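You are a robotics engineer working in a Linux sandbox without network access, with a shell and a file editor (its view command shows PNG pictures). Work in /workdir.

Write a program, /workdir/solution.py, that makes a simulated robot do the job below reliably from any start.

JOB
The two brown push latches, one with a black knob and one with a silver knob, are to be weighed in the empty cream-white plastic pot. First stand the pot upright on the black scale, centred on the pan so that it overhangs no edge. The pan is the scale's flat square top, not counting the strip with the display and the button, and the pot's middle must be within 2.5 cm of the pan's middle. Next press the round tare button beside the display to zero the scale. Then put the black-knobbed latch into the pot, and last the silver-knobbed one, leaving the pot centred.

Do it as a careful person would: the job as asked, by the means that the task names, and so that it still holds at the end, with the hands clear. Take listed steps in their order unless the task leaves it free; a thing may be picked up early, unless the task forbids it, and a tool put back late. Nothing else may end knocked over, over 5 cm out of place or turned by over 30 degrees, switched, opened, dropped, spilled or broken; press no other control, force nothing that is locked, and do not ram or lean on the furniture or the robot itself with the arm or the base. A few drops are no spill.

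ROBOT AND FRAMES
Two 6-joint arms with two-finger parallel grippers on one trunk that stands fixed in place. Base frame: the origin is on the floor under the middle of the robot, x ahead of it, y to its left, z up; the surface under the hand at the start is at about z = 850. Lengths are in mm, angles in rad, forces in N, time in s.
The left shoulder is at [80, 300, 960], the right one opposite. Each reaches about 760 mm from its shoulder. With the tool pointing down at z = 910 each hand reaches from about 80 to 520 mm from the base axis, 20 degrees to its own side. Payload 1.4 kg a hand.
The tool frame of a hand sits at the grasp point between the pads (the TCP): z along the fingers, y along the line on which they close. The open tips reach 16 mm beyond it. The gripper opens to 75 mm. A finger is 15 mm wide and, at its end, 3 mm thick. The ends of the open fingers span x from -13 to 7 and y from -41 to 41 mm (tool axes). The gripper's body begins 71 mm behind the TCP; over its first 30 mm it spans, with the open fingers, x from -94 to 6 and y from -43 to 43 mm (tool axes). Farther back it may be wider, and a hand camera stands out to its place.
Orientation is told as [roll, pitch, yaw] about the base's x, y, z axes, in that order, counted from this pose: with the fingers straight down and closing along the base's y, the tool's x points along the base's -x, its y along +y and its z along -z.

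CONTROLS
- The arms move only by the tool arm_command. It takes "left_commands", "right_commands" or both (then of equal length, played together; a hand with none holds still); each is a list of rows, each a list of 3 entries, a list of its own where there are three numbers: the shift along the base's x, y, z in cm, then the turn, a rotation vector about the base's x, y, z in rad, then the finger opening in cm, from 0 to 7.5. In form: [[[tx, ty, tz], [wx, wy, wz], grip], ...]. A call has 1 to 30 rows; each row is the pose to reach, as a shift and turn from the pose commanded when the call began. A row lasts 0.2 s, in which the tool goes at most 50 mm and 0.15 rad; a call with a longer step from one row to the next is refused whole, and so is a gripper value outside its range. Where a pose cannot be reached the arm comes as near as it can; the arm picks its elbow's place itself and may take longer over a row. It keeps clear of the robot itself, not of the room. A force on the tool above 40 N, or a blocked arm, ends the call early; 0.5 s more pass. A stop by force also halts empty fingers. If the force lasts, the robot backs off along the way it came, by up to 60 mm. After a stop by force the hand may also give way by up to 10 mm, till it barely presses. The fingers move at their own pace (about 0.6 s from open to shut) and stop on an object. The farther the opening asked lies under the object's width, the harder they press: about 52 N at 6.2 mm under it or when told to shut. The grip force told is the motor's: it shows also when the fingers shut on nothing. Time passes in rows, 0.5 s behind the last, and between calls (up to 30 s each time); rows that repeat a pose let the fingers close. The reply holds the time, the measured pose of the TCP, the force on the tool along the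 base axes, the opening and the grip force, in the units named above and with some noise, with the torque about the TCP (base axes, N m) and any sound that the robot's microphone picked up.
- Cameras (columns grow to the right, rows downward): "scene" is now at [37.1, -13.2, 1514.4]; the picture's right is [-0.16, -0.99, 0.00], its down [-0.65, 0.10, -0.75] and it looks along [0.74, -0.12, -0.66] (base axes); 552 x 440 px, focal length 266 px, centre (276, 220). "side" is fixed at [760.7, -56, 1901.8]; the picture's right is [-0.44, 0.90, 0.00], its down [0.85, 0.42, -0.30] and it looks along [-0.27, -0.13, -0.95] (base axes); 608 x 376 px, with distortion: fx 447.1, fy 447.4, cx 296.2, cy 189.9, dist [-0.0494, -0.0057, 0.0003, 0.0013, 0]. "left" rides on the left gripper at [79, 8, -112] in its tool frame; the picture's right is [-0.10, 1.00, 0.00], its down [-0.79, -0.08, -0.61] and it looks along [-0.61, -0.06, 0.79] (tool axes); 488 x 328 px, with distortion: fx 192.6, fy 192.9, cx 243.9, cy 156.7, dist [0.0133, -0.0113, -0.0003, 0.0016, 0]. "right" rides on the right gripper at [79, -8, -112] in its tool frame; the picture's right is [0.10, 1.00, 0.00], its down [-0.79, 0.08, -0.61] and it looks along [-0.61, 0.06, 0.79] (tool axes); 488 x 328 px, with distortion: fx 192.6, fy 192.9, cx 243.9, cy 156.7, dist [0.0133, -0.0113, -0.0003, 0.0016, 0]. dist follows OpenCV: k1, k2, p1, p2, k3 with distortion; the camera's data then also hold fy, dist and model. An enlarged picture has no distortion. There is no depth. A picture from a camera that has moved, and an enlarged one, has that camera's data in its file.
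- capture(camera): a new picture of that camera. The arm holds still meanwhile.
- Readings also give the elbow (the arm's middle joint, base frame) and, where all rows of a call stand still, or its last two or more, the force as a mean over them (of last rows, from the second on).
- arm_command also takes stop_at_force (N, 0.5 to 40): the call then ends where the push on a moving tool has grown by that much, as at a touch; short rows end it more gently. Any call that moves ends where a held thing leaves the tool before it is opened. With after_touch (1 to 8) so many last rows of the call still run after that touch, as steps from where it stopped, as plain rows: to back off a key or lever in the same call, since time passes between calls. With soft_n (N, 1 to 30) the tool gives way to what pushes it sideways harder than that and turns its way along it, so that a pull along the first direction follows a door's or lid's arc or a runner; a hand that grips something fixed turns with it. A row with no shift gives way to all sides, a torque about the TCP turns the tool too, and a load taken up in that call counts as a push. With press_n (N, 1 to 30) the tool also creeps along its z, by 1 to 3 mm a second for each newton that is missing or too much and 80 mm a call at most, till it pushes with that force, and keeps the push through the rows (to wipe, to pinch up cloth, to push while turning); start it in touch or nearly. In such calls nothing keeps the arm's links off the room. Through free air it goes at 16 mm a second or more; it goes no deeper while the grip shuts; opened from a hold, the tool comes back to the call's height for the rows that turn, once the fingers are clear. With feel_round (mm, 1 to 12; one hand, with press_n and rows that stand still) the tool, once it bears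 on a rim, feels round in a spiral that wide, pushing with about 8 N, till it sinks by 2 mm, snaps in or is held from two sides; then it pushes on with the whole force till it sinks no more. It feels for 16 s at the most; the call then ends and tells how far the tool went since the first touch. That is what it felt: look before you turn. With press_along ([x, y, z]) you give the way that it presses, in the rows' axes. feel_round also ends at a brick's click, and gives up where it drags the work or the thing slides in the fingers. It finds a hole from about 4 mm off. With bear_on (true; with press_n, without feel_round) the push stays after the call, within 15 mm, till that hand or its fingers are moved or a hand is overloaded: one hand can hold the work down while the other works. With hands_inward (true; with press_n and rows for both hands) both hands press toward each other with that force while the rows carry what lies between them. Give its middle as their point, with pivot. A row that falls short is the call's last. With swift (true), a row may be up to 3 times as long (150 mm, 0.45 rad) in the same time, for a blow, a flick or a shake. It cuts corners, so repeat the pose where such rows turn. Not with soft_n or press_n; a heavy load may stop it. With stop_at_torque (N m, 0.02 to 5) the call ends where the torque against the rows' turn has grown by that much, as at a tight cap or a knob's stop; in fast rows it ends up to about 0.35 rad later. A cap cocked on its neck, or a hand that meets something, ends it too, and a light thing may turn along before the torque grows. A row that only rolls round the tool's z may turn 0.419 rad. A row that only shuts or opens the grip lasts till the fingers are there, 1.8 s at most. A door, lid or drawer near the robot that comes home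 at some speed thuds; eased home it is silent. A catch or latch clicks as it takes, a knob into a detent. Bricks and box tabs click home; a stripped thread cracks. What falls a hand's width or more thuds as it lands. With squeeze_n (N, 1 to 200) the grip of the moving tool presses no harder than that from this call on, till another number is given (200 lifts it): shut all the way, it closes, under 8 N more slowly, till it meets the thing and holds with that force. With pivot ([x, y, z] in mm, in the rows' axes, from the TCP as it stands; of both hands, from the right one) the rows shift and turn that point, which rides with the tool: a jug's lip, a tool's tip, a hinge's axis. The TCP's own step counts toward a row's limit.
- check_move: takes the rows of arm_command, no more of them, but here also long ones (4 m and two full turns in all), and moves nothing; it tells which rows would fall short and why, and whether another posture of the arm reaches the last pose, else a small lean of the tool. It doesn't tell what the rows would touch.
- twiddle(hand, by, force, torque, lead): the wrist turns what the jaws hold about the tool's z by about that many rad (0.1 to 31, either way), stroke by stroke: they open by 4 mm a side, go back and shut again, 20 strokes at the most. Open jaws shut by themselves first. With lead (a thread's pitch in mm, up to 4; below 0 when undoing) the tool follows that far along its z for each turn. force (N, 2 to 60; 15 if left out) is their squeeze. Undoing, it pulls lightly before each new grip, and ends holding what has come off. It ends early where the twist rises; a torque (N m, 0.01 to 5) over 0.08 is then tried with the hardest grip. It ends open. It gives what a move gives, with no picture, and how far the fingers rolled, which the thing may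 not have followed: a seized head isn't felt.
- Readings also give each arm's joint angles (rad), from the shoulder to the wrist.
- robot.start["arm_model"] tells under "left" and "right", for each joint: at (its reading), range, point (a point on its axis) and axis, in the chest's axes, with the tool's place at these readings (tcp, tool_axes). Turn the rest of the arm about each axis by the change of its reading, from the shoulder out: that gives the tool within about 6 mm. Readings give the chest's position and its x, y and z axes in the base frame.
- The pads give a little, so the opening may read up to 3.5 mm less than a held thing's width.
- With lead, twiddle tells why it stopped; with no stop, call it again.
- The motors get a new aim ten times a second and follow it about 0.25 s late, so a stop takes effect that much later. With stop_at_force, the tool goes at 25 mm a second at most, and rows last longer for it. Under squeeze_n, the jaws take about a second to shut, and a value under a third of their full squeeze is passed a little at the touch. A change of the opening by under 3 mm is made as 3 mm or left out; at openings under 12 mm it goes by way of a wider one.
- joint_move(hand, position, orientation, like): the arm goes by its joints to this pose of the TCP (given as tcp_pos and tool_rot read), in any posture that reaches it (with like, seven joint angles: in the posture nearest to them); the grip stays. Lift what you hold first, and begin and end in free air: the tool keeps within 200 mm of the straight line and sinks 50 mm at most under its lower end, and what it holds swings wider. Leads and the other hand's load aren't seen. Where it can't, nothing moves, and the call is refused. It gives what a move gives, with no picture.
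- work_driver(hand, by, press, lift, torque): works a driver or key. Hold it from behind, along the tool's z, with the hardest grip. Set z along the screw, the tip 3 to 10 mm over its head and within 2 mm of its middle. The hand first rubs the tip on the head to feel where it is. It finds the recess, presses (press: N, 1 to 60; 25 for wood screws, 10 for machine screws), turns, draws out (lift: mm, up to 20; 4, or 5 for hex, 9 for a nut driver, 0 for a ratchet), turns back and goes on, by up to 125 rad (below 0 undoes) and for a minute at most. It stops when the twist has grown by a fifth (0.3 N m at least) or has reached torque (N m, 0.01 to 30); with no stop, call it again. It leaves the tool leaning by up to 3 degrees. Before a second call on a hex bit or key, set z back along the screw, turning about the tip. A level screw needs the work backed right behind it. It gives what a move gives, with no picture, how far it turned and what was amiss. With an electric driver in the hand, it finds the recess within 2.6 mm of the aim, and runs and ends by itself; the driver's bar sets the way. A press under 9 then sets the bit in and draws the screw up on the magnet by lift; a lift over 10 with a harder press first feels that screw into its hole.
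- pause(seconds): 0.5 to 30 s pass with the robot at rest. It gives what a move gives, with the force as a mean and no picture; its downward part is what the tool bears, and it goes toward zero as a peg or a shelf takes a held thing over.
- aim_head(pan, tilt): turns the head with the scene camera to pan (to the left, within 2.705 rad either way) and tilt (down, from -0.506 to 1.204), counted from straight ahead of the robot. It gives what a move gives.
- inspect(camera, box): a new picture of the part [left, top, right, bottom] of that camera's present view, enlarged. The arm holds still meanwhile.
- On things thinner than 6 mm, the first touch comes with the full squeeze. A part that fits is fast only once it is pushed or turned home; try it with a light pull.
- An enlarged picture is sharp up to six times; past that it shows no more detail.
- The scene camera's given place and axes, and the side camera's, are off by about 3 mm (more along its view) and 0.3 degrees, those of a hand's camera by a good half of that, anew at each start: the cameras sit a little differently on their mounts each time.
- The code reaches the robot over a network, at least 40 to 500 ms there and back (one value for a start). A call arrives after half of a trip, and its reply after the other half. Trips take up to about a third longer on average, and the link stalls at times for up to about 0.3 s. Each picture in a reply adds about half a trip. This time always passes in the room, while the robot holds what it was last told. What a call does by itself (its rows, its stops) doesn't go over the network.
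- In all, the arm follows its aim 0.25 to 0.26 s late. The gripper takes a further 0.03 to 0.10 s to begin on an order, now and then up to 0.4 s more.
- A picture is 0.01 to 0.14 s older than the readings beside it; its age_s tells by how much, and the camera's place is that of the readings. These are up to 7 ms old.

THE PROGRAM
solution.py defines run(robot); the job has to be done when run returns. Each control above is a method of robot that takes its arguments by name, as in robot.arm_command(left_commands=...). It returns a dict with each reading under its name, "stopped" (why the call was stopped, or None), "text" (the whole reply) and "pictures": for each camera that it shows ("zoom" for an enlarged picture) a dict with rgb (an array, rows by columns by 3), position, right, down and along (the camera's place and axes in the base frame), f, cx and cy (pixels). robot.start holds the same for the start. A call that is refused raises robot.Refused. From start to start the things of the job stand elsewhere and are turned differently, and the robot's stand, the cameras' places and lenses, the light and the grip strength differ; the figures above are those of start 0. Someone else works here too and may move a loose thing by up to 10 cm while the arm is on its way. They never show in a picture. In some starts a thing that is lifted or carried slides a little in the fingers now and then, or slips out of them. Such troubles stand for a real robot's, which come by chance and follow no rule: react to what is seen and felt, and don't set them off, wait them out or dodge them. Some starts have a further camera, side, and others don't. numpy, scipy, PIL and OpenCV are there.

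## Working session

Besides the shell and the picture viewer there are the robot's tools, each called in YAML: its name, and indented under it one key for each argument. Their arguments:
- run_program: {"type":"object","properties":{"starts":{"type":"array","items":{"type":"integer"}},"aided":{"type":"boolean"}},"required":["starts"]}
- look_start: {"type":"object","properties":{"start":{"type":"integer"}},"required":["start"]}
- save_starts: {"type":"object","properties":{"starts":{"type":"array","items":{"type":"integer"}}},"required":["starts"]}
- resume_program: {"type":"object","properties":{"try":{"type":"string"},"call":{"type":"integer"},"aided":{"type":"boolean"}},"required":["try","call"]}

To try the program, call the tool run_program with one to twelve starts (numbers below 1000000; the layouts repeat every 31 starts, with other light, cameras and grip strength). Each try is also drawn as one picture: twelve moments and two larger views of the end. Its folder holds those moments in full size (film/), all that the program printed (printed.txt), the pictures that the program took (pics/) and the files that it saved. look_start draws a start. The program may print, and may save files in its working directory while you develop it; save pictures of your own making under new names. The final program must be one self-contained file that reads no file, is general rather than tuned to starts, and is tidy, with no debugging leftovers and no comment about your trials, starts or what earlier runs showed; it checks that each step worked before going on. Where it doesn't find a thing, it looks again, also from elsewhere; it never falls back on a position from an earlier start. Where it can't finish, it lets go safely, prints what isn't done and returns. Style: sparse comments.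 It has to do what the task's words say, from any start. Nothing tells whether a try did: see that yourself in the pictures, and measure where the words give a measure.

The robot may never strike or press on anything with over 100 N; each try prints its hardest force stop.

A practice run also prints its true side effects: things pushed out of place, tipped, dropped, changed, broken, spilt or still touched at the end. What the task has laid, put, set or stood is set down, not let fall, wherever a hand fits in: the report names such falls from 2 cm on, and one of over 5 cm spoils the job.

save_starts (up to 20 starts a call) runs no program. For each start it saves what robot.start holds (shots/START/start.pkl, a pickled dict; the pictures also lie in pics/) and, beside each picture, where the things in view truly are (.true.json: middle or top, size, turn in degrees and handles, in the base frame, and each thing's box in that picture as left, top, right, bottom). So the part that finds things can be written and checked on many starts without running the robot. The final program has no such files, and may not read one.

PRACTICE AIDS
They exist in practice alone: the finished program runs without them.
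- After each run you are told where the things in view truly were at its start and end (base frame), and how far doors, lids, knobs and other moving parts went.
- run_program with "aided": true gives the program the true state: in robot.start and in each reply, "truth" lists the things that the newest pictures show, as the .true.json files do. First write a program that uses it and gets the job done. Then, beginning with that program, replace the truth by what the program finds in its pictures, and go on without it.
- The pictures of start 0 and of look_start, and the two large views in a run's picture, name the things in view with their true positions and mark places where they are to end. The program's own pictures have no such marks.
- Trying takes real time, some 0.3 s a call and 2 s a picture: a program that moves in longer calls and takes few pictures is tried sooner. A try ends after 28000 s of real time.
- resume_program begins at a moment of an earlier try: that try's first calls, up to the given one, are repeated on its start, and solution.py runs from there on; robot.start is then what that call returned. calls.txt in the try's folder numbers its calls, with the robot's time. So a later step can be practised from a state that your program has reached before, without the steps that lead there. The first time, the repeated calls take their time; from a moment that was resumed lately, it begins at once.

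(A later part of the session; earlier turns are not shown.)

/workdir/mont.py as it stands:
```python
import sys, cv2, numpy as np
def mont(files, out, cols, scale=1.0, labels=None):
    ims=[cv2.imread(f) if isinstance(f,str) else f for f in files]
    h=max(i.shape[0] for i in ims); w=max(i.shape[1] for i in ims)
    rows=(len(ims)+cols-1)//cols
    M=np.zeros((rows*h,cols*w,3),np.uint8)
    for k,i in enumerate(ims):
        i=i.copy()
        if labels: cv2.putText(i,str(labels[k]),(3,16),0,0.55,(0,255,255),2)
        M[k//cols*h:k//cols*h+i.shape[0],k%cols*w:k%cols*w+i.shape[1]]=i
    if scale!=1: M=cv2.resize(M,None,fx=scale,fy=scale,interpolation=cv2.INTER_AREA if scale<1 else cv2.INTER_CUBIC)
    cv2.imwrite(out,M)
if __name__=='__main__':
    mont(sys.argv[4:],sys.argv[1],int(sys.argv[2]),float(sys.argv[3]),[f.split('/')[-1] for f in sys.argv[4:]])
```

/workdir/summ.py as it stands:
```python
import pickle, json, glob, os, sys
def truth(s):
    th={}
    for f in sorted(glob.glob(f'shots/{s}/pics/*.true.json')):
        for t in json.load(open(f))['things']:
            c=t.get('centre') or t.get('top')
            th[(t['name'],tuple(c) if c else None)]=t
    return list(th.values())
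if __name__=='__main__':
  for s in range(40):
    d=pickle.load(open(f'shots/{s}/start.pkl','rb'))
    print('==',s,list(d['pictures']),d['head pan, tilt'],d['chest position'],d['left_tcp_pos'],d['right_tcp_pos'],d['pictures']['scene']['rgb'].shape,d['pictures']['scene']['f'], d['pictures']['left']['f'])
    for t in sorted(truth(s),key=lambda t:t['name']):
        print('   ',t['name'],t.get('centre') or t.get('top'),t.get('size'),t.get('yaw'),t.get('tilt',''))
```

View /workdir/v/a.png

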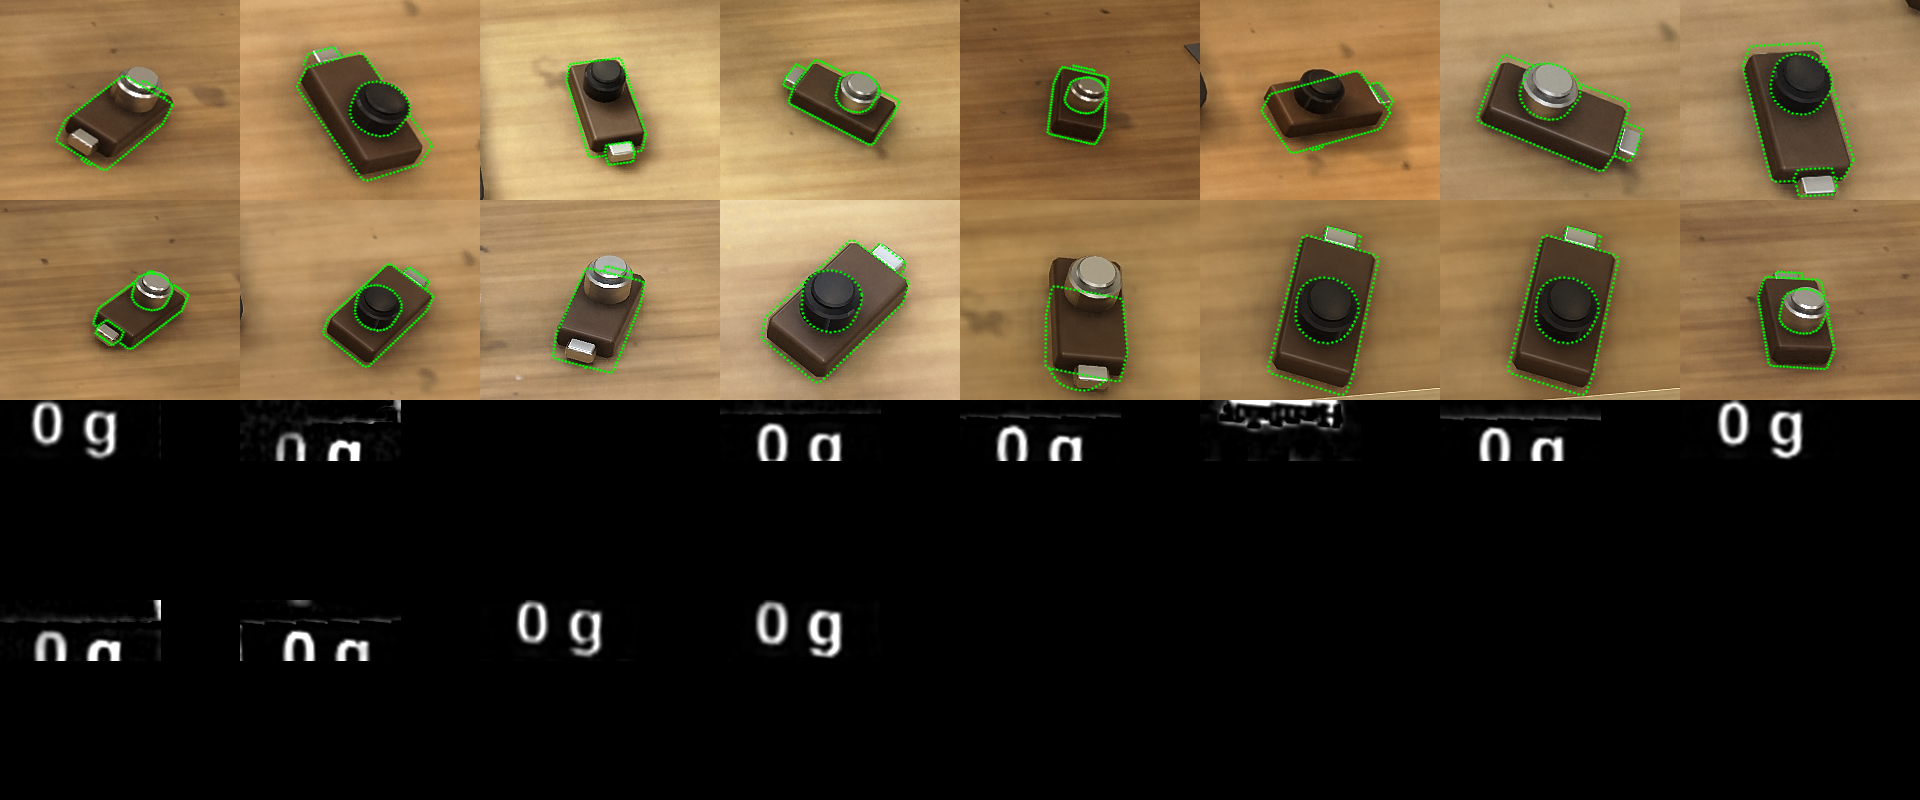

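```bash
cd /workdir; ls; cat src/p1_head.py
```

```text
geo.py
ins0.py
kin.py
mont.py
pics
reg0.py
reg1.py
reg2.py
runs
shots
solution.py
src
start0
summ.py
tv.py
v
"""Weigh two push latches in a pot: pot on the scale, tare, black knob in, silver knob in.

The head camera maps the bench and finds the things. A hand finds its own true pose by
matching its camera against that map. Lengths are in mm, angles in rad.
"""
import itertools
from collections import namedtuple

import cv2
import numpy as np
from scipy import ndimage
from scipy.optimize import least_squares
from scipy.spatial.transform import Rotation

BENCH_Z = 850.0
PAN_Z = BENCH_Z + 18
POT_R, POT_INNER_R, POT_H, POT_FLOOR = 48.0, 45.0, 100.0, 5.0
# Places on the scale, from the middle of its foot; its x points away from the display.
SCALE_HALF = np.array([110.0, 85.0])
PAN = np.array([18.0, 0.0, 18.0])
BUTTON = np.array([-86.0, -55.0, 21.0])
DISPLAY = np.array([-86.0, 0.0, 18.0])
X, Y, Z = np.eye(3)


class Failure(Exception):
    """A step of the job cannot be finished."""


# ---------------------------------------------------------------- geometry

def turn(vector):
    return cv2.Rodrigues(np.asarray(vector, float))[0]


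def turn_vector(matrix):
    return Rotation.from_matrix(matrix).as_rotvec()


def norm(v):
    return np.linalg.norm(v, axis=-1)


class Pose:
    def __init__(self, p=(0, 0, 0), R=np.eye(3)):
        self.p, self.R = np.array(p, float), R

    def __call__(self, points):
        return np.asarray(points) @ self.R.T + self.p

    def __matmul__(self, other):
        return Pose(self(other.p), self.R @ other.R)

    def inverse(self):
        return Pose(-self.p @ self.R, self.R.T)

    def shifted(self, shift):
        return Pose(self.p + shift, self.R)

    def nudged(self, step):
        """Shifted by step[:3] and turned about its own origin by step[3:]."""
        return Pose(self.p + step[:3], turn(step[3:]) @ self.R)

    def step_to(self, other):
        return np.r_[other.p - self.p, turn_vector(other.R @ self.R.T)]


def circle(radius, z, count=24, centre=(0, 0)):
    a = np.arange(count) * 2 * np.pi / count
    return np.c_[centre[0] + radius * np.cos(a), centre[1] + radius * np.sin(a), np.full(count, z)]


def lattice(*axes):
    return np.array(list(itertools.product(*axes)), float)


def rounded_box(half, radius, heights):
    arc = circle(radius, 0, 16)[:5, :2] + np.subtract(half, radius)
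    outline = np.concatenate([arc * s for s in lattice((-1, 1), (-1, 1))])
    return np.concatenate([np.c_[outline, np.full(len(outline), z)] for z in heights])


SCALE_SOLID = rounded_box(SCALE_HALF, 20, (3, 17))
POT_SOLID = np.r_[circle(POT_R, 0, 48), circle(POT_R, POT_H, 48)]
# The latch's origin is the middle of its body; x points to the bolt and z to the knob.
BODY_HALF = np.array([31.0, 17.0, 7.5])
KNOB = np.array([-6.0, 0.0, 15.0])
LATCH_SOLIDS = {
    'body': rounded_box(BODY_HALF[:2], 2.5, (-7.2, 7.2)),
    'knob': np.concatenate([circle(r, z, 16, KNOB) for r, z in ((12, 7.5), (13, 19), (9.5, 23))]),
    'bolt': lattice((31, 40), (-7.5, 7.5), (-4, 4)),
}
LATCH_POINTS = np.concatenate([*LATCH_SOLIDS.values(),
                               lattice(np.linspace(-24, 24, 5), (-17, 17), (-7.5, 7.5))])
# How a latch can lie: upright, on either side, on its knob, propped on its knob, on its end.
LATCH_RESTS = [turn(v) for v in (0 * X, X * np.pi / 2, -X * np.pi / 2, X * np.pi, Y * -np.pi / 2)]
LATCH_RESTS += [turn(v) @ turn(X * np.pi) for v in (Y * 0.5, X * 0.95, X * -0.95)]

# A finger in the tool frame: z, the x of its slanted edge, its thickness.
FINGER = np.array([[-70, -94, 23.5], [-54, -92, 22.6], [-49, -75, 21.8], [-42, -60, 19.6],
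                   [-33, -47, 16.2], [-18, -33, 10.3], [-3, -20, 6.2], [16, -6, 2.8]])
FINGER_BACK, FINGER_TIP = 7.0, 16.0
TIP = np.array([0.5, 0.0, FINGER_TIP])
HOUSING = np.r_[lattice(np.linspace(-96, 8, 5), np.linspace(-45, 45, 5), (-71, -103)),
                circle(30, -140, 8, (-44, 0)), circle(35, -190, 8, (-44, 0)),
                lattice(np.linspace(0, 70, 5), (-10, 10), (-119,)),
                lattice((74, 90, 106), (-22, 0, 22), (-108, -141))]


def finger_points(opening):
    z = np.arange(FINGER_TIP, -71, -3.0)
    slant, thick = (np.interp(z, FINGER[:, 0], FINGER[:, k]) for k in (1, 2))
    return np.concatenate([np.c_[slant + share * (FINGER_BACK - slant), side * (opening / 2 + out * thick), z]
                           for share in (0, 0.25, 0.5, 0.75, 1) for side in (-1, 1) for out in (0, 1)])


def hand_points(opening):
    return np.r_[finger_points(opening), HOUSING]
```

```bash
cd /workdir; cat src/p2_vision.py; cat tv.py
```

```text
# ---------------------------------------------------------------- pictures

def blur(image, sigma):
    return cv2.GaussianBlur(image, (0, 0), sigma)


def soft_step(value, width):
    return 0.5 + 0.5 * np.tanh(value / width)


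def disc(radius):
    return cv2.getStructuringElement(cv2.MORPH_ELLIPSE, (2 * radius + 1, 2 * radius + 1))


def lookup(image, uv):
    uv = uv.astype(np.float32)
    return cv2.remap(image, uv[..., 0], uv[..., 1], cv2.INTER_LINEAR, borderMode=cv2.BORDER_REPLICATE)


def best_match(scores):
    row, column = np.unravel_index(scores.argmax(), scores.shape)
    return scores[row, column], row, column


def camera_pose(picture):
    axes = np.column_stack([picture['right'], picture['down'], picture['along']])
    return Pose(picture['position'], Rotation.from_matrix(axes).as_matrix())


class View:
    """A picture without lens distortion, and the pose of its camera."""

    def __init__(self, picture, pose=None):
        self.pose = pose or camera_pose(picture)
        self.f, self.centre = picture['f'], np.array([picture['cx'], picture['cy']])
        rgb = np.ascontiguousarray(picture['rgb'])
        if picture.get('dist') is not None:
            lens, plain = (np.array([[self.f, 0, self.centre[0]], [0, fy, self.centre[1]], [0, 0, 1]])
                           for fy in (picture['fy'], self.f))
            rgb = cv2.undistort(rgb, lens, np.asarray(picture['dist'], float), None, plain)
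        self.rgb = rgb.astype(np.float32) + 6
        self.size = np.array(rgb.shape[1::-1])

    def project(self, points, pose=None):
        local = (pose or self.pose).inverse()(points)
        return self.centre + self.f * local[..., :2] / np.maximum(local[..., 2:], 1.0)

    def rays(self, uv):
        return np.concatenate([(uv - self.centre) / self.f, np.ones_like(uv[..., :1])], -1) @ self.pose.R.T

    def on_level(self, uv, z):
        rays = self.rays(np.asarray(uv, float))
        return self.pose.p + rays * (z - self.pose.p[2]) / np.minimum(rays[..., 2:], -1e-3)

    def within(self, uv):
        return ((uv > 2) & (uv < self.size - 3)).all(-1)

    def pixels_per_mm(self, point):
        return self.f / max(self.pose.inverse()(point)[2], 20.0)

    def flatten(self, plane, half, step=1.0):
        """The picture laid onto a plane's x (rows) and y (columns), and where it has content."""
        x, y = np.meshgrid(*(np.arange(-h, h + step / 2, step) for h in half), indexing='ij')
        uv = self.project(plane(np.stack([x, y, 0 * x], -1)))
        return lookup(self.rgb, uv), self.within(uv)


def wood_colour(rgb, valid=True):
    r, g, b = np.moveaxis(rgb, -1, 0)
    likely = valid & (r > 1.35 * b) & (r < 3 * b) & (r > 1.1 * g) & (r < 1.55 * g) & (r > 70)
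    return np.median(rgb[likely] if likely.sum() > 200 else rgb.reshape(-1, 3), axis=0)


def shades(rgb, wood):
    """How much lighter and how much greyer than the wood each pixel is."""
    ratio = np.log(blur(rgb, 0.8) / wood)
    return ratio.mean(-1), ratio[..., 2] + 2 * ratio[..., 1] - 3 * ratio[..., 0]


# ---------------------------------------------------------------- fitting shapes to edges

def outline(view, pose, solid, spacing, sign=0):
    """Samples of a convex solid's outline: its own points, outward image normals, contrast sign."""
    uv = view.project(pose(solid))
    order = cv2.convexHull(uv.astype(np.float32), returnPoints=False).ravel()
    order = np.r_[order, order[0]]
    sides = np.diff(uv[order], axis=0)
    run = np.r_[0, np.cumsum(norm(sides))]
    at = np.arange(0.5, run[-1], spacing * view.pixels_per_mm(pose.p))
    side = np.searchsorted(run, at) - 1
    points = np.column_stack([np.interp(at, run, solid[order, k]) for k in range(3)])
    normals = sides[side][:, ::-1] * (1, -1) / norm(sides[side])[:, None]
    return np.c_[points, normals, np.full(len(at), sign)]


def covered(view, pose, solid, points):
    hull = cv2.convexHull(view.project(pose(solid)).astype(np.float32))
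    return np.array([cv2.pointPolygonTest(hull, tuple(map(float, uv)), True) > -1.5
                     for uv in view.project(points)], bool)


def fit_edges(view, edges, pose, freedom, reaches):
    """Moves a shape onto the picture's edges. Gives its pose and the share of edges that were met."""
    freedom = np.maximum(freedom, 1e-6)
    start, step = pose, np.zeros(6)
    scale = view.pixels_per_mm(pose.p)
    image = blur(view.rgb, max(0.6, 0.35 * scale))
    tolerance = max(0.8 * scale, 0.8)
    for reach in reaches:
        samples = edges(view, pose)
        samples = samples[view.within(view.project(pose(samples[:, :3])))]
        if len(samples) < 12:
            return pose, 0.0
        points, normals, signs = samples[:, :3], samples[:, 3:5], samples[:, 5:]
        uv = view.project(pose(points))
        span = max(reach * scale, 2.5)
        offsets = np.arange(-span, span + 0.25, 0.5)
        probe = uv[:, None] + normals[:, None] * offsets[:, None]
        gap = normals[:, None] * max(0.6 * scale, 0.8)
        inner, outer = lookup(image, probe - gap), lookup(image, probe + gap)
        change = (inner - outer) / (inner + outer).mean(1, keepdims=True) * 2
        light = change.mean(-1)
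        tint = 1.5 * norm(change - light[..., None])
        strength = np.where(signs == 0, np.hypot(light, tint), np.maximum(signs * light, 0))
        peak = (strength * np.exp(-0.7 * (offsets / span) ** 2)).argmax(1)
        weights = strength ** 3 * (np.abs(offsets - offsets[peak][:, None]) <= tolerance) + 1e-12
        found = (uv * normals).sum(1) + (weights * offsets).sum(1) / weights.sum(1)
        seen = np.clip(strength[np.arange(len(peak)), peak] / 0.04 - 0.5, 0, 1)

        def misses(trial):
            return (view.project(start.nudged(trial)(points)) * normals).sum(1) - found

        step = least_squares(lambda s: np.r_[seen * misses(s) / max(span / 4, tolerance / 2), s / freedom],
                             step, x_scale=freedom, loss='cauchy', max_nfev=12).x
        pose = start.nudged(step)
    return pose, float(np.mean(seen * (np.abs(misses(step)) < tolerance)))


def lying(shift, yaw):
    return np.array([shift, shift, 0, 0, 0, yaw])


def scale_edges(view, pose):
    return outline(view, pose, SCALE_SOLID, 5)


def pot_edges(view, pose):
    wall = outline(view, pose, POT_SOLID, 6)
    return np.r_[wall[wall[:, 2] < POT_H - 3],
                 outline(view, pose, circle(POT_R, POT_H, 48), 5, 1),
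                 outline(view, pose, circle(POT_INNER_R, POT_H, 48), 5, -1)]


def latch_order(view, pose):
    """The latch's parts from the farthest to the nearest."""
    eye = pose.inverse()(view.pose.p)
    depth = {'body': 0, 'knob': eye[2] - BODY_HALF[2], 'bolt': eye[0] - BODY_HALF[0]}
    return sorted(depth, key=depth.get)


def latch_edges(view, pose):
    order, samples = latch_order(view, pose), []
    for k, name in enumerate(order):
        part = outline(view, pose, LATCH_SOLIDS[name], 2)
        for nearer in order[k + 1:]:
            part = part[~covered(view, pose, LATCH_SOLIDS[nearer], pose(part[:, :3]))]
        samples.append(part)
    return np.concatenate(samples)


# ---------------------------------------------------------------- the things

def latch_stencil(view, pose, corner, shape):
    """Masks of the latch's body, knob and bolt, and of a margin round it."""
    labels = np.zeros(shape, np.uint8)
    for name in latch_order(view, pose):
        hull = cv2.convexHull(np.int32(16 * (view.project(pose(LATCH_SOLIDS[name])) - corner)))
        cv2.fillConvexPoly(labels, hull, 1 + list(LATCH_SOLIDS).index(name), shift=4)
    margin = cv2.dilate(labels, disc(max(2, round(4 * view.pixels_per_mm(pose.p))))) > 0
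    return [labels == 1, labels == 2, labels == 3, margin & (labels == 0)]


Latch = namedtuple('Latch', 'pose score knob_light')


def fit_latch(view, guesses, search, freedom, wood=None):
    """The best of the guessed latch poses, each shifted in the picture by up to search, then refined."""
    light, grey = shades(view.rgb, wood_colour(view.rgb) if wood is None else wood)
    brown = soft_step(-0.38 - light, 0.12) * soft_step(0.58 - grey, 0.15)
    metal = soft_step(grey - 0.5, 0.15)
    evidence = [2 * brown - 1, 1.4 * metal - 0.4 - 0.3 * brown, metal * soft_step(light + 0.3, 0.15) - brown, -brown]
    scale = view.pixels_per_mm(guesses[0].p)
    half, slack = int(48 * scale), int(search * scale)
    pad = half + slack + 1
    evidence = [np.pad(e.astype(np.float32), pad) for e in evidence]

    def match(pose, slack):
        centre = np.clip(view.project(pose.p).astype(int), 0, view.size - 1)
        masks = latch_stencil(view, pose, centre - half, (2 * half, 2 * half))
        (u0, v0), (u1, v1) = centre + pad - half - slack, centre + pad + half + slack
        scores = sum(cv2.matchTemplate(e[v0:v1, u0:u1], m.astype(np.float32), cv2.TM_CCORR)
                     for e, m in zip(evidence, masks))
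        score, row, column = best_match(scores)
        area = sum(m.sum() for m in masks[:3])
        return score, area, view.project(pose.p) + (column - slack, row - slack)

    trials = []
    for pose in guesses:
        score, _, uv = match(pose, slack)
        if freedom[2] == 0:
            place = view.on_level(uv, pose.p[2])
        else:
            place = view.pose.p + view.rays(uv) * view.pose.inverse()(pose.p)[2]
        trials.append((score, Pose(place, pose.R)))
    fits = []
    for _, pose in sorted(trials, key=lambda t: -t[0])[:4]:
        pose, met = fit_edges(view, latch_edges, pose, freedom, (4, 3, 2, 1.5))
        score, area, _ = match(pose, 0)
        knob = latch_stencil(view, pose, 0, light.shape)[1]
        knob_light = np.percentile(light[knob], 70) if knob.sum() > 60 * scale ** 2 else np.nan
        fits.append((score * (0.5 + met), Latch(pose, min(met + 0.1, score / max(area, 1)), knob_light)))
    return max(fits, key=lambda f: f[0])[1]


def resting_latch(place, floor, rest, yaw):
    R = turn(Z * yaw) @ rest
    return Pose([place[0], place[1], floor - (LATCH_POINTS @ R[2]).min()], R)


def find_latch(view, place, floor):
    """The latch near a place: upright if that explains the picture, else in whichever way it lies."""
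    best = None
    for rests in (LATCH_RESTS[:1], LATCH_RESTS[1:]):
        guesses = [resting_latch(place, floor, rest, yaw) for rest in rests
                   for yaw in np.radians(np.arange(0, 360, 15))]
        fit = fit_latch(view, guesses, 22, lying(8, 0.2))
        if best is None or fit.score > best.score:
            best = fit
        if best.score > 0.72:
            break
    return best


def rim_match(image, valid):
    """Score and place of the best thin bright ring of the pot's size, at 1 mm a pixel."""
    light = blur(np.log(image[..., 1] + image[..., 2]), 0.7)
    ridge = np.minimum(cv2.morphologyEx(light, cv2.MORPH_TOPHAT, disc(4)) / 0.08, 1) * valid
    radius = np.hypot(*np.mgrid[-56:57, -56:57])
    ring, inside = np.abs(radius - 46.5) < 1.3, (radius > 36) & (radius < 42)
    kernel = (ring / ring.sum() - inside / inside.sum()).astype(np.float32)
    return best_match(cv2.filter2D(ridge.astype(np.float32), -1, kernel))


def find_pot(view, place, floor):
    """The pot near a place: standing on the floor's level, else leaning on something."""
    leans = [[0 * Z], [lean * d for lean in (0.16, 0.32) for d in circle(1, 0, 8)]]
    best = (None, 0.0)
    for group, freedom in zip(leans, (lying(6, 0), [6, 6, 6, 0.1, 0.1, 0])):
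        trials = []
        for lean in group:
            foot = floor if not lean.any() else BENCH_Z + POT_R * norm(lean)
            rim = Pose([place[0], place[1], foot + POT_H], turn(lean))
            score, row, column = rim_match(*view.flatten(rim, (110, 110)))
            trials.append((score, rim @ Pose([row - 110, column - 110, -POT_H])))
        for _, pose in sorted(trials, key=lambda t: -t[0])[:3]:
            best = max(best, fit_edges(view, pot_edges, pose, freedom, (5, 3, 2, 1.5)), key=lambda f: f[1])
        if best[1] > 0.7:
            break
    return best


def find_scale(view, pose):
    """The scale near a rough pose, turned so that the lettered button is at its place."""
    pose, met = fit_edges(view, scale_edges, pose, lying(10, 0.1), (10, 6, 3, 2))

    def lettering(trial):
        patch = np.log(view.flatten(trial @ Pose(BUTTON), (7, 7), 0.5)[0].mean(-1))
        return np.percentile(patch, 95) - np.percentile(patch, 30)

    return max((pose, pose @ Pose(R=turn(Z * np.pi))), key=lettering), met


def display_ink(view, scale):
    """The display's dark strokes, upright, from 0 to 1; None where they cannot be made out."""
    image, valid = view.flatten(scale @ Pose(DISPLAY, turn(Z * np.pi)), (10.5, 28), 0.35)
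    light = blur(np.log(image.mean(-1)), 1.0)
    ink = cv2.morphologyEx(light, cv2.MORPH_BLACKHAT, disc(8))
    strongest = np.percentile(ink, 97)
    if not valid.all() or strongest < max(0.06, 5 * np.median(ink)):
        return None
    return np.minimum(ink / strongest, 1)


# ---------------------------------------------------------------- the bench

class Bench:
    """The bench top seen from above, at 1 mm a pixel, pieced together from several views."""
    MIDDLE, HALF = np.array([590.0, -50.0, BENCH_Z]), np.array([350, 700])

    def __init__(self, views):
        self.views = views
        self.rgb, self.valid = self.layer(BENCH_Z)
        self.colour = wood_colour(self.rgb, self.valid)
        light, self.grey = shades(self.rgb, self.colour)
        plain = self.valid & (np.abs(self.grey) < 0.38) & (light > -0.7)
        around = cv2.resize(ndimage.median_filter(np.where(plain, light, 0)[::8, ::8], 19), light.shape[::-1])
        self.light = light - around
        bare = (plain & (self.light > -0.35)).astype(np.uint8)
        self.bare = cv2.morphologyEx(bare, cv2.MORPH_CLOSE, disc(5))
        self.texture = np.log(self.rgb.mean(-1))

    def layer(self, z):
        rgb, valid = np.ones((*(2 * self.HALF + 1), 3), np.float32), False
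        for view in self.views:
            image, inside = view.flatten(Pose([*self.MIDDLE[:2], z]), self.HALF)
            rgb[inside], valid = image[inside], valid | inside
        return rgb, valid

    def place(self, row, column, z=BENCH_Z):
        return np.r_[self.MIDDLE[:2] - self.HALF + (row, column), z]

    def pixel(self, points):
        return (points[..., :2] - self.MIDDLE[:2] + self.HALF)[..., ::-1]

    def pot_guess(self, floor):
        score, row, column = rim_match(*self.layer(floor + POT_H))
        return score, self.place(row, column, floor)

    def scale_guess(self):
        rgb, valid = self.layer(PAN_Z - 4)
        other = np.where(valid, soft_step(shades(rgb, self.colour)[1] - 0.45, 0.15), 1)[::4, ::4]
        grid = 4 * np.moveaxis(np.mgrid[-42:43, -42:43], 0, -1)
        trials = []
        for yaw in np.radians(np.arange(-90, 90, 5)):
            beyond = (np.abs(grid @ turn(Z * yaw)[:2, :2]) - SCALE_HALF).max(-1)
            inside, round_it = (beyond < -3) & (beyond > -40), (beyond > 5) & (beyond < 24)
            kernel = inside / inside.sum() - round_it / round_it.sum()
            score, row, column = best_match(cv2.filter2D(other.astype(np.float32), -1, kernel))
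            trials.append((score, Pose(self.place(4 * row, 4 * column), turn(Z * yaw))))
        return max(trials, key=lambda t: t[0])[1]

    def latch_guesses(self):
        """Middles of the brown patches of about a latch's size, the largest first."""
        brown = (self.valid & (self.light < -0.4) & (self.grey < 0.55) & (self.grey > -0.4)).astype(np.uint8)
        brown = cv2.morphologyEx(brown, cv2.MORPH_OPEN, disc(2))
        on_bench = blur(self.bare.astype(np.float32), 40) > 0.2
        amount = blur(brown.astype(np.float32), 14) * on_bench
        peaks = np.argwhere((amount == cv2.dilate(amount, disc(22))) & (amount > 0.2))
        return [self.place(*peak) for peak in sorted(peaks, key=lambda peak: -amount[tuple(peak)])[:6]]

import pickle,time,sys
exec(open('src/p1_head.py').read()+open('src/p2_vision.py').read())
from summ import truth
from mont import mont
np.set_printoptions(suppress=True,linewidth=220,precision=1)
def draw(view,edges,pose,im=None):
    im=np.uint8(np.clip(view.rgb-6,0,255))[...,::-1].copy() if im is None else im
    for u in view.project(pose(edges(view,pose)[:,:3])): cv2.circle(im,tuple(np.int32(u*16)),10,(0,255,0),-1,cv2.LINE_AA,4)
    return im
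if __name__=='__main__':
  ims=[];inks=[]
  for s in [2,4,7,15,16,20,22,23,25,27,28,29]:
    t0=time.time(); L=pickle.load(open(f'runs/006_start{s}/log.pkl','rb')); T=truth(s); g=lambda n:[t for t in T if t['name']==n]
    V=lambda tag:[View(r['pictures']['zoom']) for t,r in L if t==tag]
    B=Bench(V('map')); sc,met=find_scale(B.views[1],B.scale_guess()); e=sc(PAN)-g('parts scale pan')[0]['top']
    ink=display_ink(B.views[1],sc); inks.append(np.zeros((61,161,3),np.uint8) if ink is None else cv2.cvtColor(np.uint8(ink*255),8))
    ps,pg=B.pot_guess(BENCH_Z); pot,pm=find_pot(V('plastic pot')[0],pg,BENCH_Z)
    o='%2d scale %s %.1f %.2f | pot %.2f/%.2f %s %.2f |'%(s,e[:2],np.degrees(turn_vector(sc.R)[2]),met,ps,B.pot_guess(PAN_Z)[0],(pot.p-g('plastic pot')[0]['centre'])[:2],pm)
    for p in B.latch_guesses():
        t=min(g('push latch'),key=lambda t:norm(p[:2]-t['centre'][:2])); d=norm(p[:2]-t['centre'][:2])
        v=min(V('push latch'),key=lambda v:norm(v.project(p)-[276,220])) if d<30 else min(B.views,key=lambda v:norm(v.project(p)-[276,220]))
        f=find_latch(v,p,BENCH_Z)
        if d<30:
            o+=' %s %.0f s%.2f k%.2f;'%((f.pose.p-t['centre'])[:2],np.degrees(norm(turn_vector(f.pose.R@turn(-Z*np.radians(t['yaw']))))),f.score,f.knob_light); ims.append(draw(v,latch_edges,f.pose)[120:320,156:396])
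        else: o+=' (false %s s%.2f)'%(p[:2],f.score)
    print(o,'%.1fs'%(time.time()-t0))
  mont(ims[:16]+inks,'v/a.png',8)
```

```bash
cd /workdir; cat summ.py mont.py geo.py kin.py; cat reg2.py; cat solution.py
```

```text
import pickle, json, glob, os, sys
def truth(s):
    th={}
    for f in sorted(glob.glob(f'shots/{s}/pics/*.true.json')):
        for t in json.load(open(f))['things']:
            c=t.get('centre') or t.get('top')
            th[(t['name'],tuple(c) if c else None)]=t
    return list(th.values())
if __name__=='__main__':
  for s in range(40):
    d=pickle.load(open(f'shots/{s}/start.pkl','rb'))
    print('==',s,list(d['pictures']),d['head pan, tilt'],d['chest position'],d['left_tcp_pos'],d['right_tcp_pos'],d['pictures']['scene']['rgb'].shape,d['pictures']['scene']['f'], d['pictures']['left']['f'])
    for t in sorted(truth(s),key=lambda t:t['name']):
        print('   ',t['name'],t.get('centre') or t.get('top'),t.get('size'),t.get('yaw'),t.get('tilt',''))
import sys, cv2, numpy as np
def mont(files, out, cols, scale=1.0, labels=None):
    ims=[cv2.imread(f) if isinstance(f,str) else f for f in files]
    h=max(i.shape[0] for i in ims); w=max(i.shape[1] for i in ims)
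    rows=(len(ims)+cols-1)//cols
    M=np.zeros((rows*h,cols*w,3),np.uint8)
    for k,i in enumerate(ims):
        i=i.copy()
        if labels: cv2.putText(i,str(labels[k]),(3,16),0,0.55,(0,255,255),2)
        M[k//cols*h:k//cols*h+i.shape[0],k%cols*w:k%cols*w+i.shape[1]]=i
    if scale!=1: M=cv2.resize(M,None,fx=scale,fy=scale,interpolation=cv2.INTER_AREA if scale<1 else cv2.INTER_CUBIC)
    cv2.imwrite(out,M)
if __name__=='__main__':
    mont(sys.argv[4:],sys.argv[1],int(sys.argv[2]),float(sys.argv[3]),[f.split('/')[-1] for f in sys.argv[4:]])
import numpy as np, cv2
def proj(c,P):
    v=np.asarray(P,float)-c['position']; z=v@c['along']; x=v@c['right']/z; y=v@c['down']/z
    d=c.get('dist')
    if d is not None:
        r2=x*x+y*y; k=1+d[0]*r2+d[1]*r2*r2
        x,y=x*k+2*d[2]*x*y+d[3]*(r2+2*x*x), y*k+d[2]*(r2+2*y*y)+2*d[3]*x*y
    return np.stack([c['cx']+c['f']*x,c['cy']+c.get('fy',c['f'])*y],-1)
def ray(c,uv):
    uv=np.asarray(uv,float); x=(uv[...,0]-c['cx'])/c['f']; y=(uv[...,1]-c['cy'])/c.get('fy',c['f'])
    return x[...,None]*c['right']+y[...,None]*c['down']+c['along']
def onz(c,uv,z):
    r=ray(c,uv); return c['position']+r*((z-c['position'][2])/r[...,2:])
def ortho(c,o,ex,ey,w,h,res):
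    u,v=np.meshgrid((np.arange(w)-w/2)*res,(np.arange(h)-h/2)*res)
    P=np.asarray(o,float)+u[...,None]*np.asarray(ex)+v[...,None]*np.asarray(ey)
    m=proj(c,P).astype(np.float32)
    return cv2.remap(c['rgb'],m[...,0],m[...,1],cv2.INTER_CUBIC)
def grid(im,res,step=10):
    im=np.ascontiguousarray(im[...,::-1]); h,w=im.shape[:2]; o=im.copy()
    for k in range(-30,31):
        x=int(round(w/2+k*step/res)); y=int(round(h/2+k*step/res))
        cv2.line(o,(x,0),(x,h),(255,255,0) if k else (0,0,255),1); cv2.line(o,(0,y),(w,y),(255,255,0) if k else (0,0,255),1)
    im=cv2.addWeighted(im,0.7,o,0.3,0)
    for k in range(-30,31,2):
        cv2.putText(im,str(k*step),(int(w/2+k*step/res)-8,h-4),0,0.35,(0,255,255),1); cv2.putText(im,str(k*step),(2,int(h/2+k*step/res)+4),0,0.35,(0,255,255),1)
    return im
import numpy as np
from scipy.spatial.transform import Rotation as Rot
from scipy.optimize import least_squares
R0=np.diag([-1.,1.,-1.])
def rv(v): return Rot.from_rotvec(v).as_matrix()
def rpy2R(r): return Rot.from_euler('xyz',r).as_matrix()@R0
def R2rpy(R): return Rot.from_matrix(R@R0).as_euler('xyz')
class Arm:
    def __init__(s,start,hand):
        m=start['arm_model'][hand]; c=np.array(start['chest position'])
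        s.idx=[0,1,3,4,5,6]
        s.at=np.array(m['at'])[s.idx]; s.rng=np.array(m['range'])[s.idx]
        s.pt=np.array(m['point'])[s.idx]+c; s.ax=np.array(m['axis'])[s.idx]
        s.ax/=np.linalg.norm(s.ax,axis=1)[:,None]
        s.tcp=np.array(m['tcp'])+c; s.R=Rot.from_matrix(np.array(m['tool_axes']).T).as_matrix()
    def fk(s,q):
        R=np.eye(3); t=np.zeros(3)
        for i in range(6):
            Ri=rv(s.ax[i]*(q[i]-s.at[i])); t=t+R@(s.pt[i]-Ri@s.pt[i]); R=R@Ri
        return R@s.tcp+t,R@s.R
    def ik(s,p,R,q0=None):
        def f(q):
            a,b=s.fk(q); return np.r_[a-p,200*Rot.from_matrix(b@R.T).as_rotvec()]
        r=least_squares(f,s.at if q0 is None else q0,bounds=(s.rng[:,0],s.rng[:,1]))
        return r.x,np.linalg.norm(r.fun)
def toolR(az,pitch,roll=0):
    return rv([0,0,az])@rv([0,-pitch,0])@rv([0,0,roll])@R0
from reg1 import *
np.set_printoptions(suppress=True,linewidth=200)
for s in sys.argv[1:]:
  L=pickle.load(open(f'runs/004_start{s}/log.pkl','rb'))
  M=tablemap([r['pictures']['zoom'] for t,r in L if t=='map']); Mok=cv2.erode(cv2.morphologyEx(wood(M).astype(np.uint8),cv2.MORPH_CLOSE,np.ones((9,9))),np.ones((7,7)))>0
  D={'left':[],'right':[]}
  for t,r in L:
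    if t in('go','start'): prev=r
    for h in(['left','right'] if t=='start' else [t[5:]] if t.startswith('hand_') else []):
        p=np.array(prev[h+'_tcp_pos']); x,n,N=register(r['pictures'][h],M,Mok,p); R=rpy2R(prev[h+'_tool_rot'])
        if n>25: D[h].append((np.array(prev[h+'_joint angles'])[[0,1,3,4,5,6]],p,R,x))
  for h in D:
    A=Arm(L[0][1],h)
    print(s,h,'model err',np.round([np.linalg.norm(A.fk(q)[0]-p) for q,p,R,x in D[h]],1))
    def pred(th,q,p,R):
        a,Ra=A.fk(q); b,Rb=A.fk(q+th[:6])
        return np.r_[b-a+R@th[6:9]+th[9:12],Rot.from_matrix(Rb@Ra.T).as_rotvec()+R@th[12:15]+th[15:18]]
    W=np.r_[[1]*3,[200]*3]; prior=np.r_[[0.01]*3,[0.04]*3,[2]*3,[4]*3,[0.004]*6]
    def fit(d): return least_squares(lambda th:np.concatenate([W*(pred(th,q,p,R)-x) for q,p,R,x in d]+[th/prior]),np.zeros(18),x_scale=prior).x
    th=fit(D[h]); print('  ',np.degrees(th[:6]).round(2),th[6:12].round(1),np.degrees(th[12:]).round(2))
    for k,(q,p,R,x) in enumerate(D[h]):
        e=pred(fit(D[h][:k]+D[h][k+1:]),q,p,R)-x; e2=pred(fit(D[h][:2]),q,p,R)-x
        print('     loo',e[:3].round(1),np.degrees(e[3:]).round(1),' first two',e2[:3].round(1),np.degrees(e2[3:]).round(1))
import numpy as np
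from scipy.spatial.transform import Rotation as Rot
from scipy.optimize import least_squares
R0=np.diag([-1.,1.,-1.])
def rv(v): return Rot.from_rotvec(v).as_matrix()
def rpy2R(r): return Rot.from_euler('xyz',r).as_matrix()@R0
def R2rpy(R): return Rot.from_matrix(R@R0).as_euler('xyz')
class Arm:
    def __init__(s,start,hand):
        m=start['arm_model'][hand]; c=np.array(start['chest position'])
        s.idx=[0,1,3,4,5,6]
        s.at=np.array(m['at'])[s.idx]; s.rng=np.array(m['range'])[s.idx]
        s.pt=np.array(m['point'])[s.idx]+c; s.ax=np.array(m['axis'])[s.idx]
        s.ax/=np.linalg.norm(s.ax,axis=1)[:,None]
        s.tcp=np.array(m['tcp'])+c; s.R=Rot.from_matrix(np.array(m['tool_axes']).T).as_matrix()
    def fk(s,q):
        R=np.eye(3); t=np.zeros(3)
        for i in range(6):
            Ri=rv(s.ax[i]*(q[i]-s.at[i])); t=t+R@(s.pt[i]-Ri@s.pt[i]); R=R@Ri
        return R@s.tcp+t,R@s.R
    def ik(s,p,R,q0=None):
        def f(q):
            a,b=s.fk(q); return np.r_[a-p,200*Rot.from_matrix(b@R.T).as_rotvec()]
        r=least_squares(f,s.at if q0 is None else q0,bounds=(s.rng[:,0],s.rng[:,1]))
        return r.x,np.linalg.norm(r.fun)
def toolR(az,pitch,roll=0):
    return rv([0,0,az])@rv([0,-pitch,0])@rv([0,0,roll])@R0
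import pickle
def run(robot):
    log=[('start',robot.start)]; S={}
    def note(tag,r): log.append((tag,r)); return r
    def zoom(cam,P,w,tag):
        c=S[cam]; v=np.array(P)-c['position']; u=c['cx']+c['f']*(v@c['right'])/(v@c['along']); t=c['cy']+c['f']*(v@c['down'])/(v@c['along'])
        try: return note(tag,robot.inspect(camera=cam,box=[int(u-w/2),int(t-w*0.4),int(u+w/2),int(t+w*0.4)]))
        except robot.Refused as e: print('refused',tag,e)
    up=[[[0,0,3.3*k],[0,-0.015*k*k,0],7.5] for k in range(1,5)]
    robot.arm_command(left_commands=up,right_commands=up)
    robot.joint_move(hand='left',position=[200,560,1060],orientation=list(R2rpy(toolR(1.0,0.4))))
    robot.joint_move(hand='right',position=[200,-560,1060],orientation=list(R2rpy(toolR(-1.0,0.4))))
    r=note('head',robot.aim_head(pan=-0.1,tilt=0.9))
    r=note('cap',robot.capture(camera='scene')); S['scene']=r['pictures']['scene']
    T=r['truth']; T=T['things'] if isinstance(T,dict) else T
    for y in (-330,0,330): zoom('scene',[560,y,850],S['scene']['f']*0.66,'map')
    for t in T:
        if t['name'] in('push latch','plastic pot','parts scale'): zoom('scene',t['centre'],92,t['name'])
    pickle.dump(log,open('log.pkl','wb'))
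```

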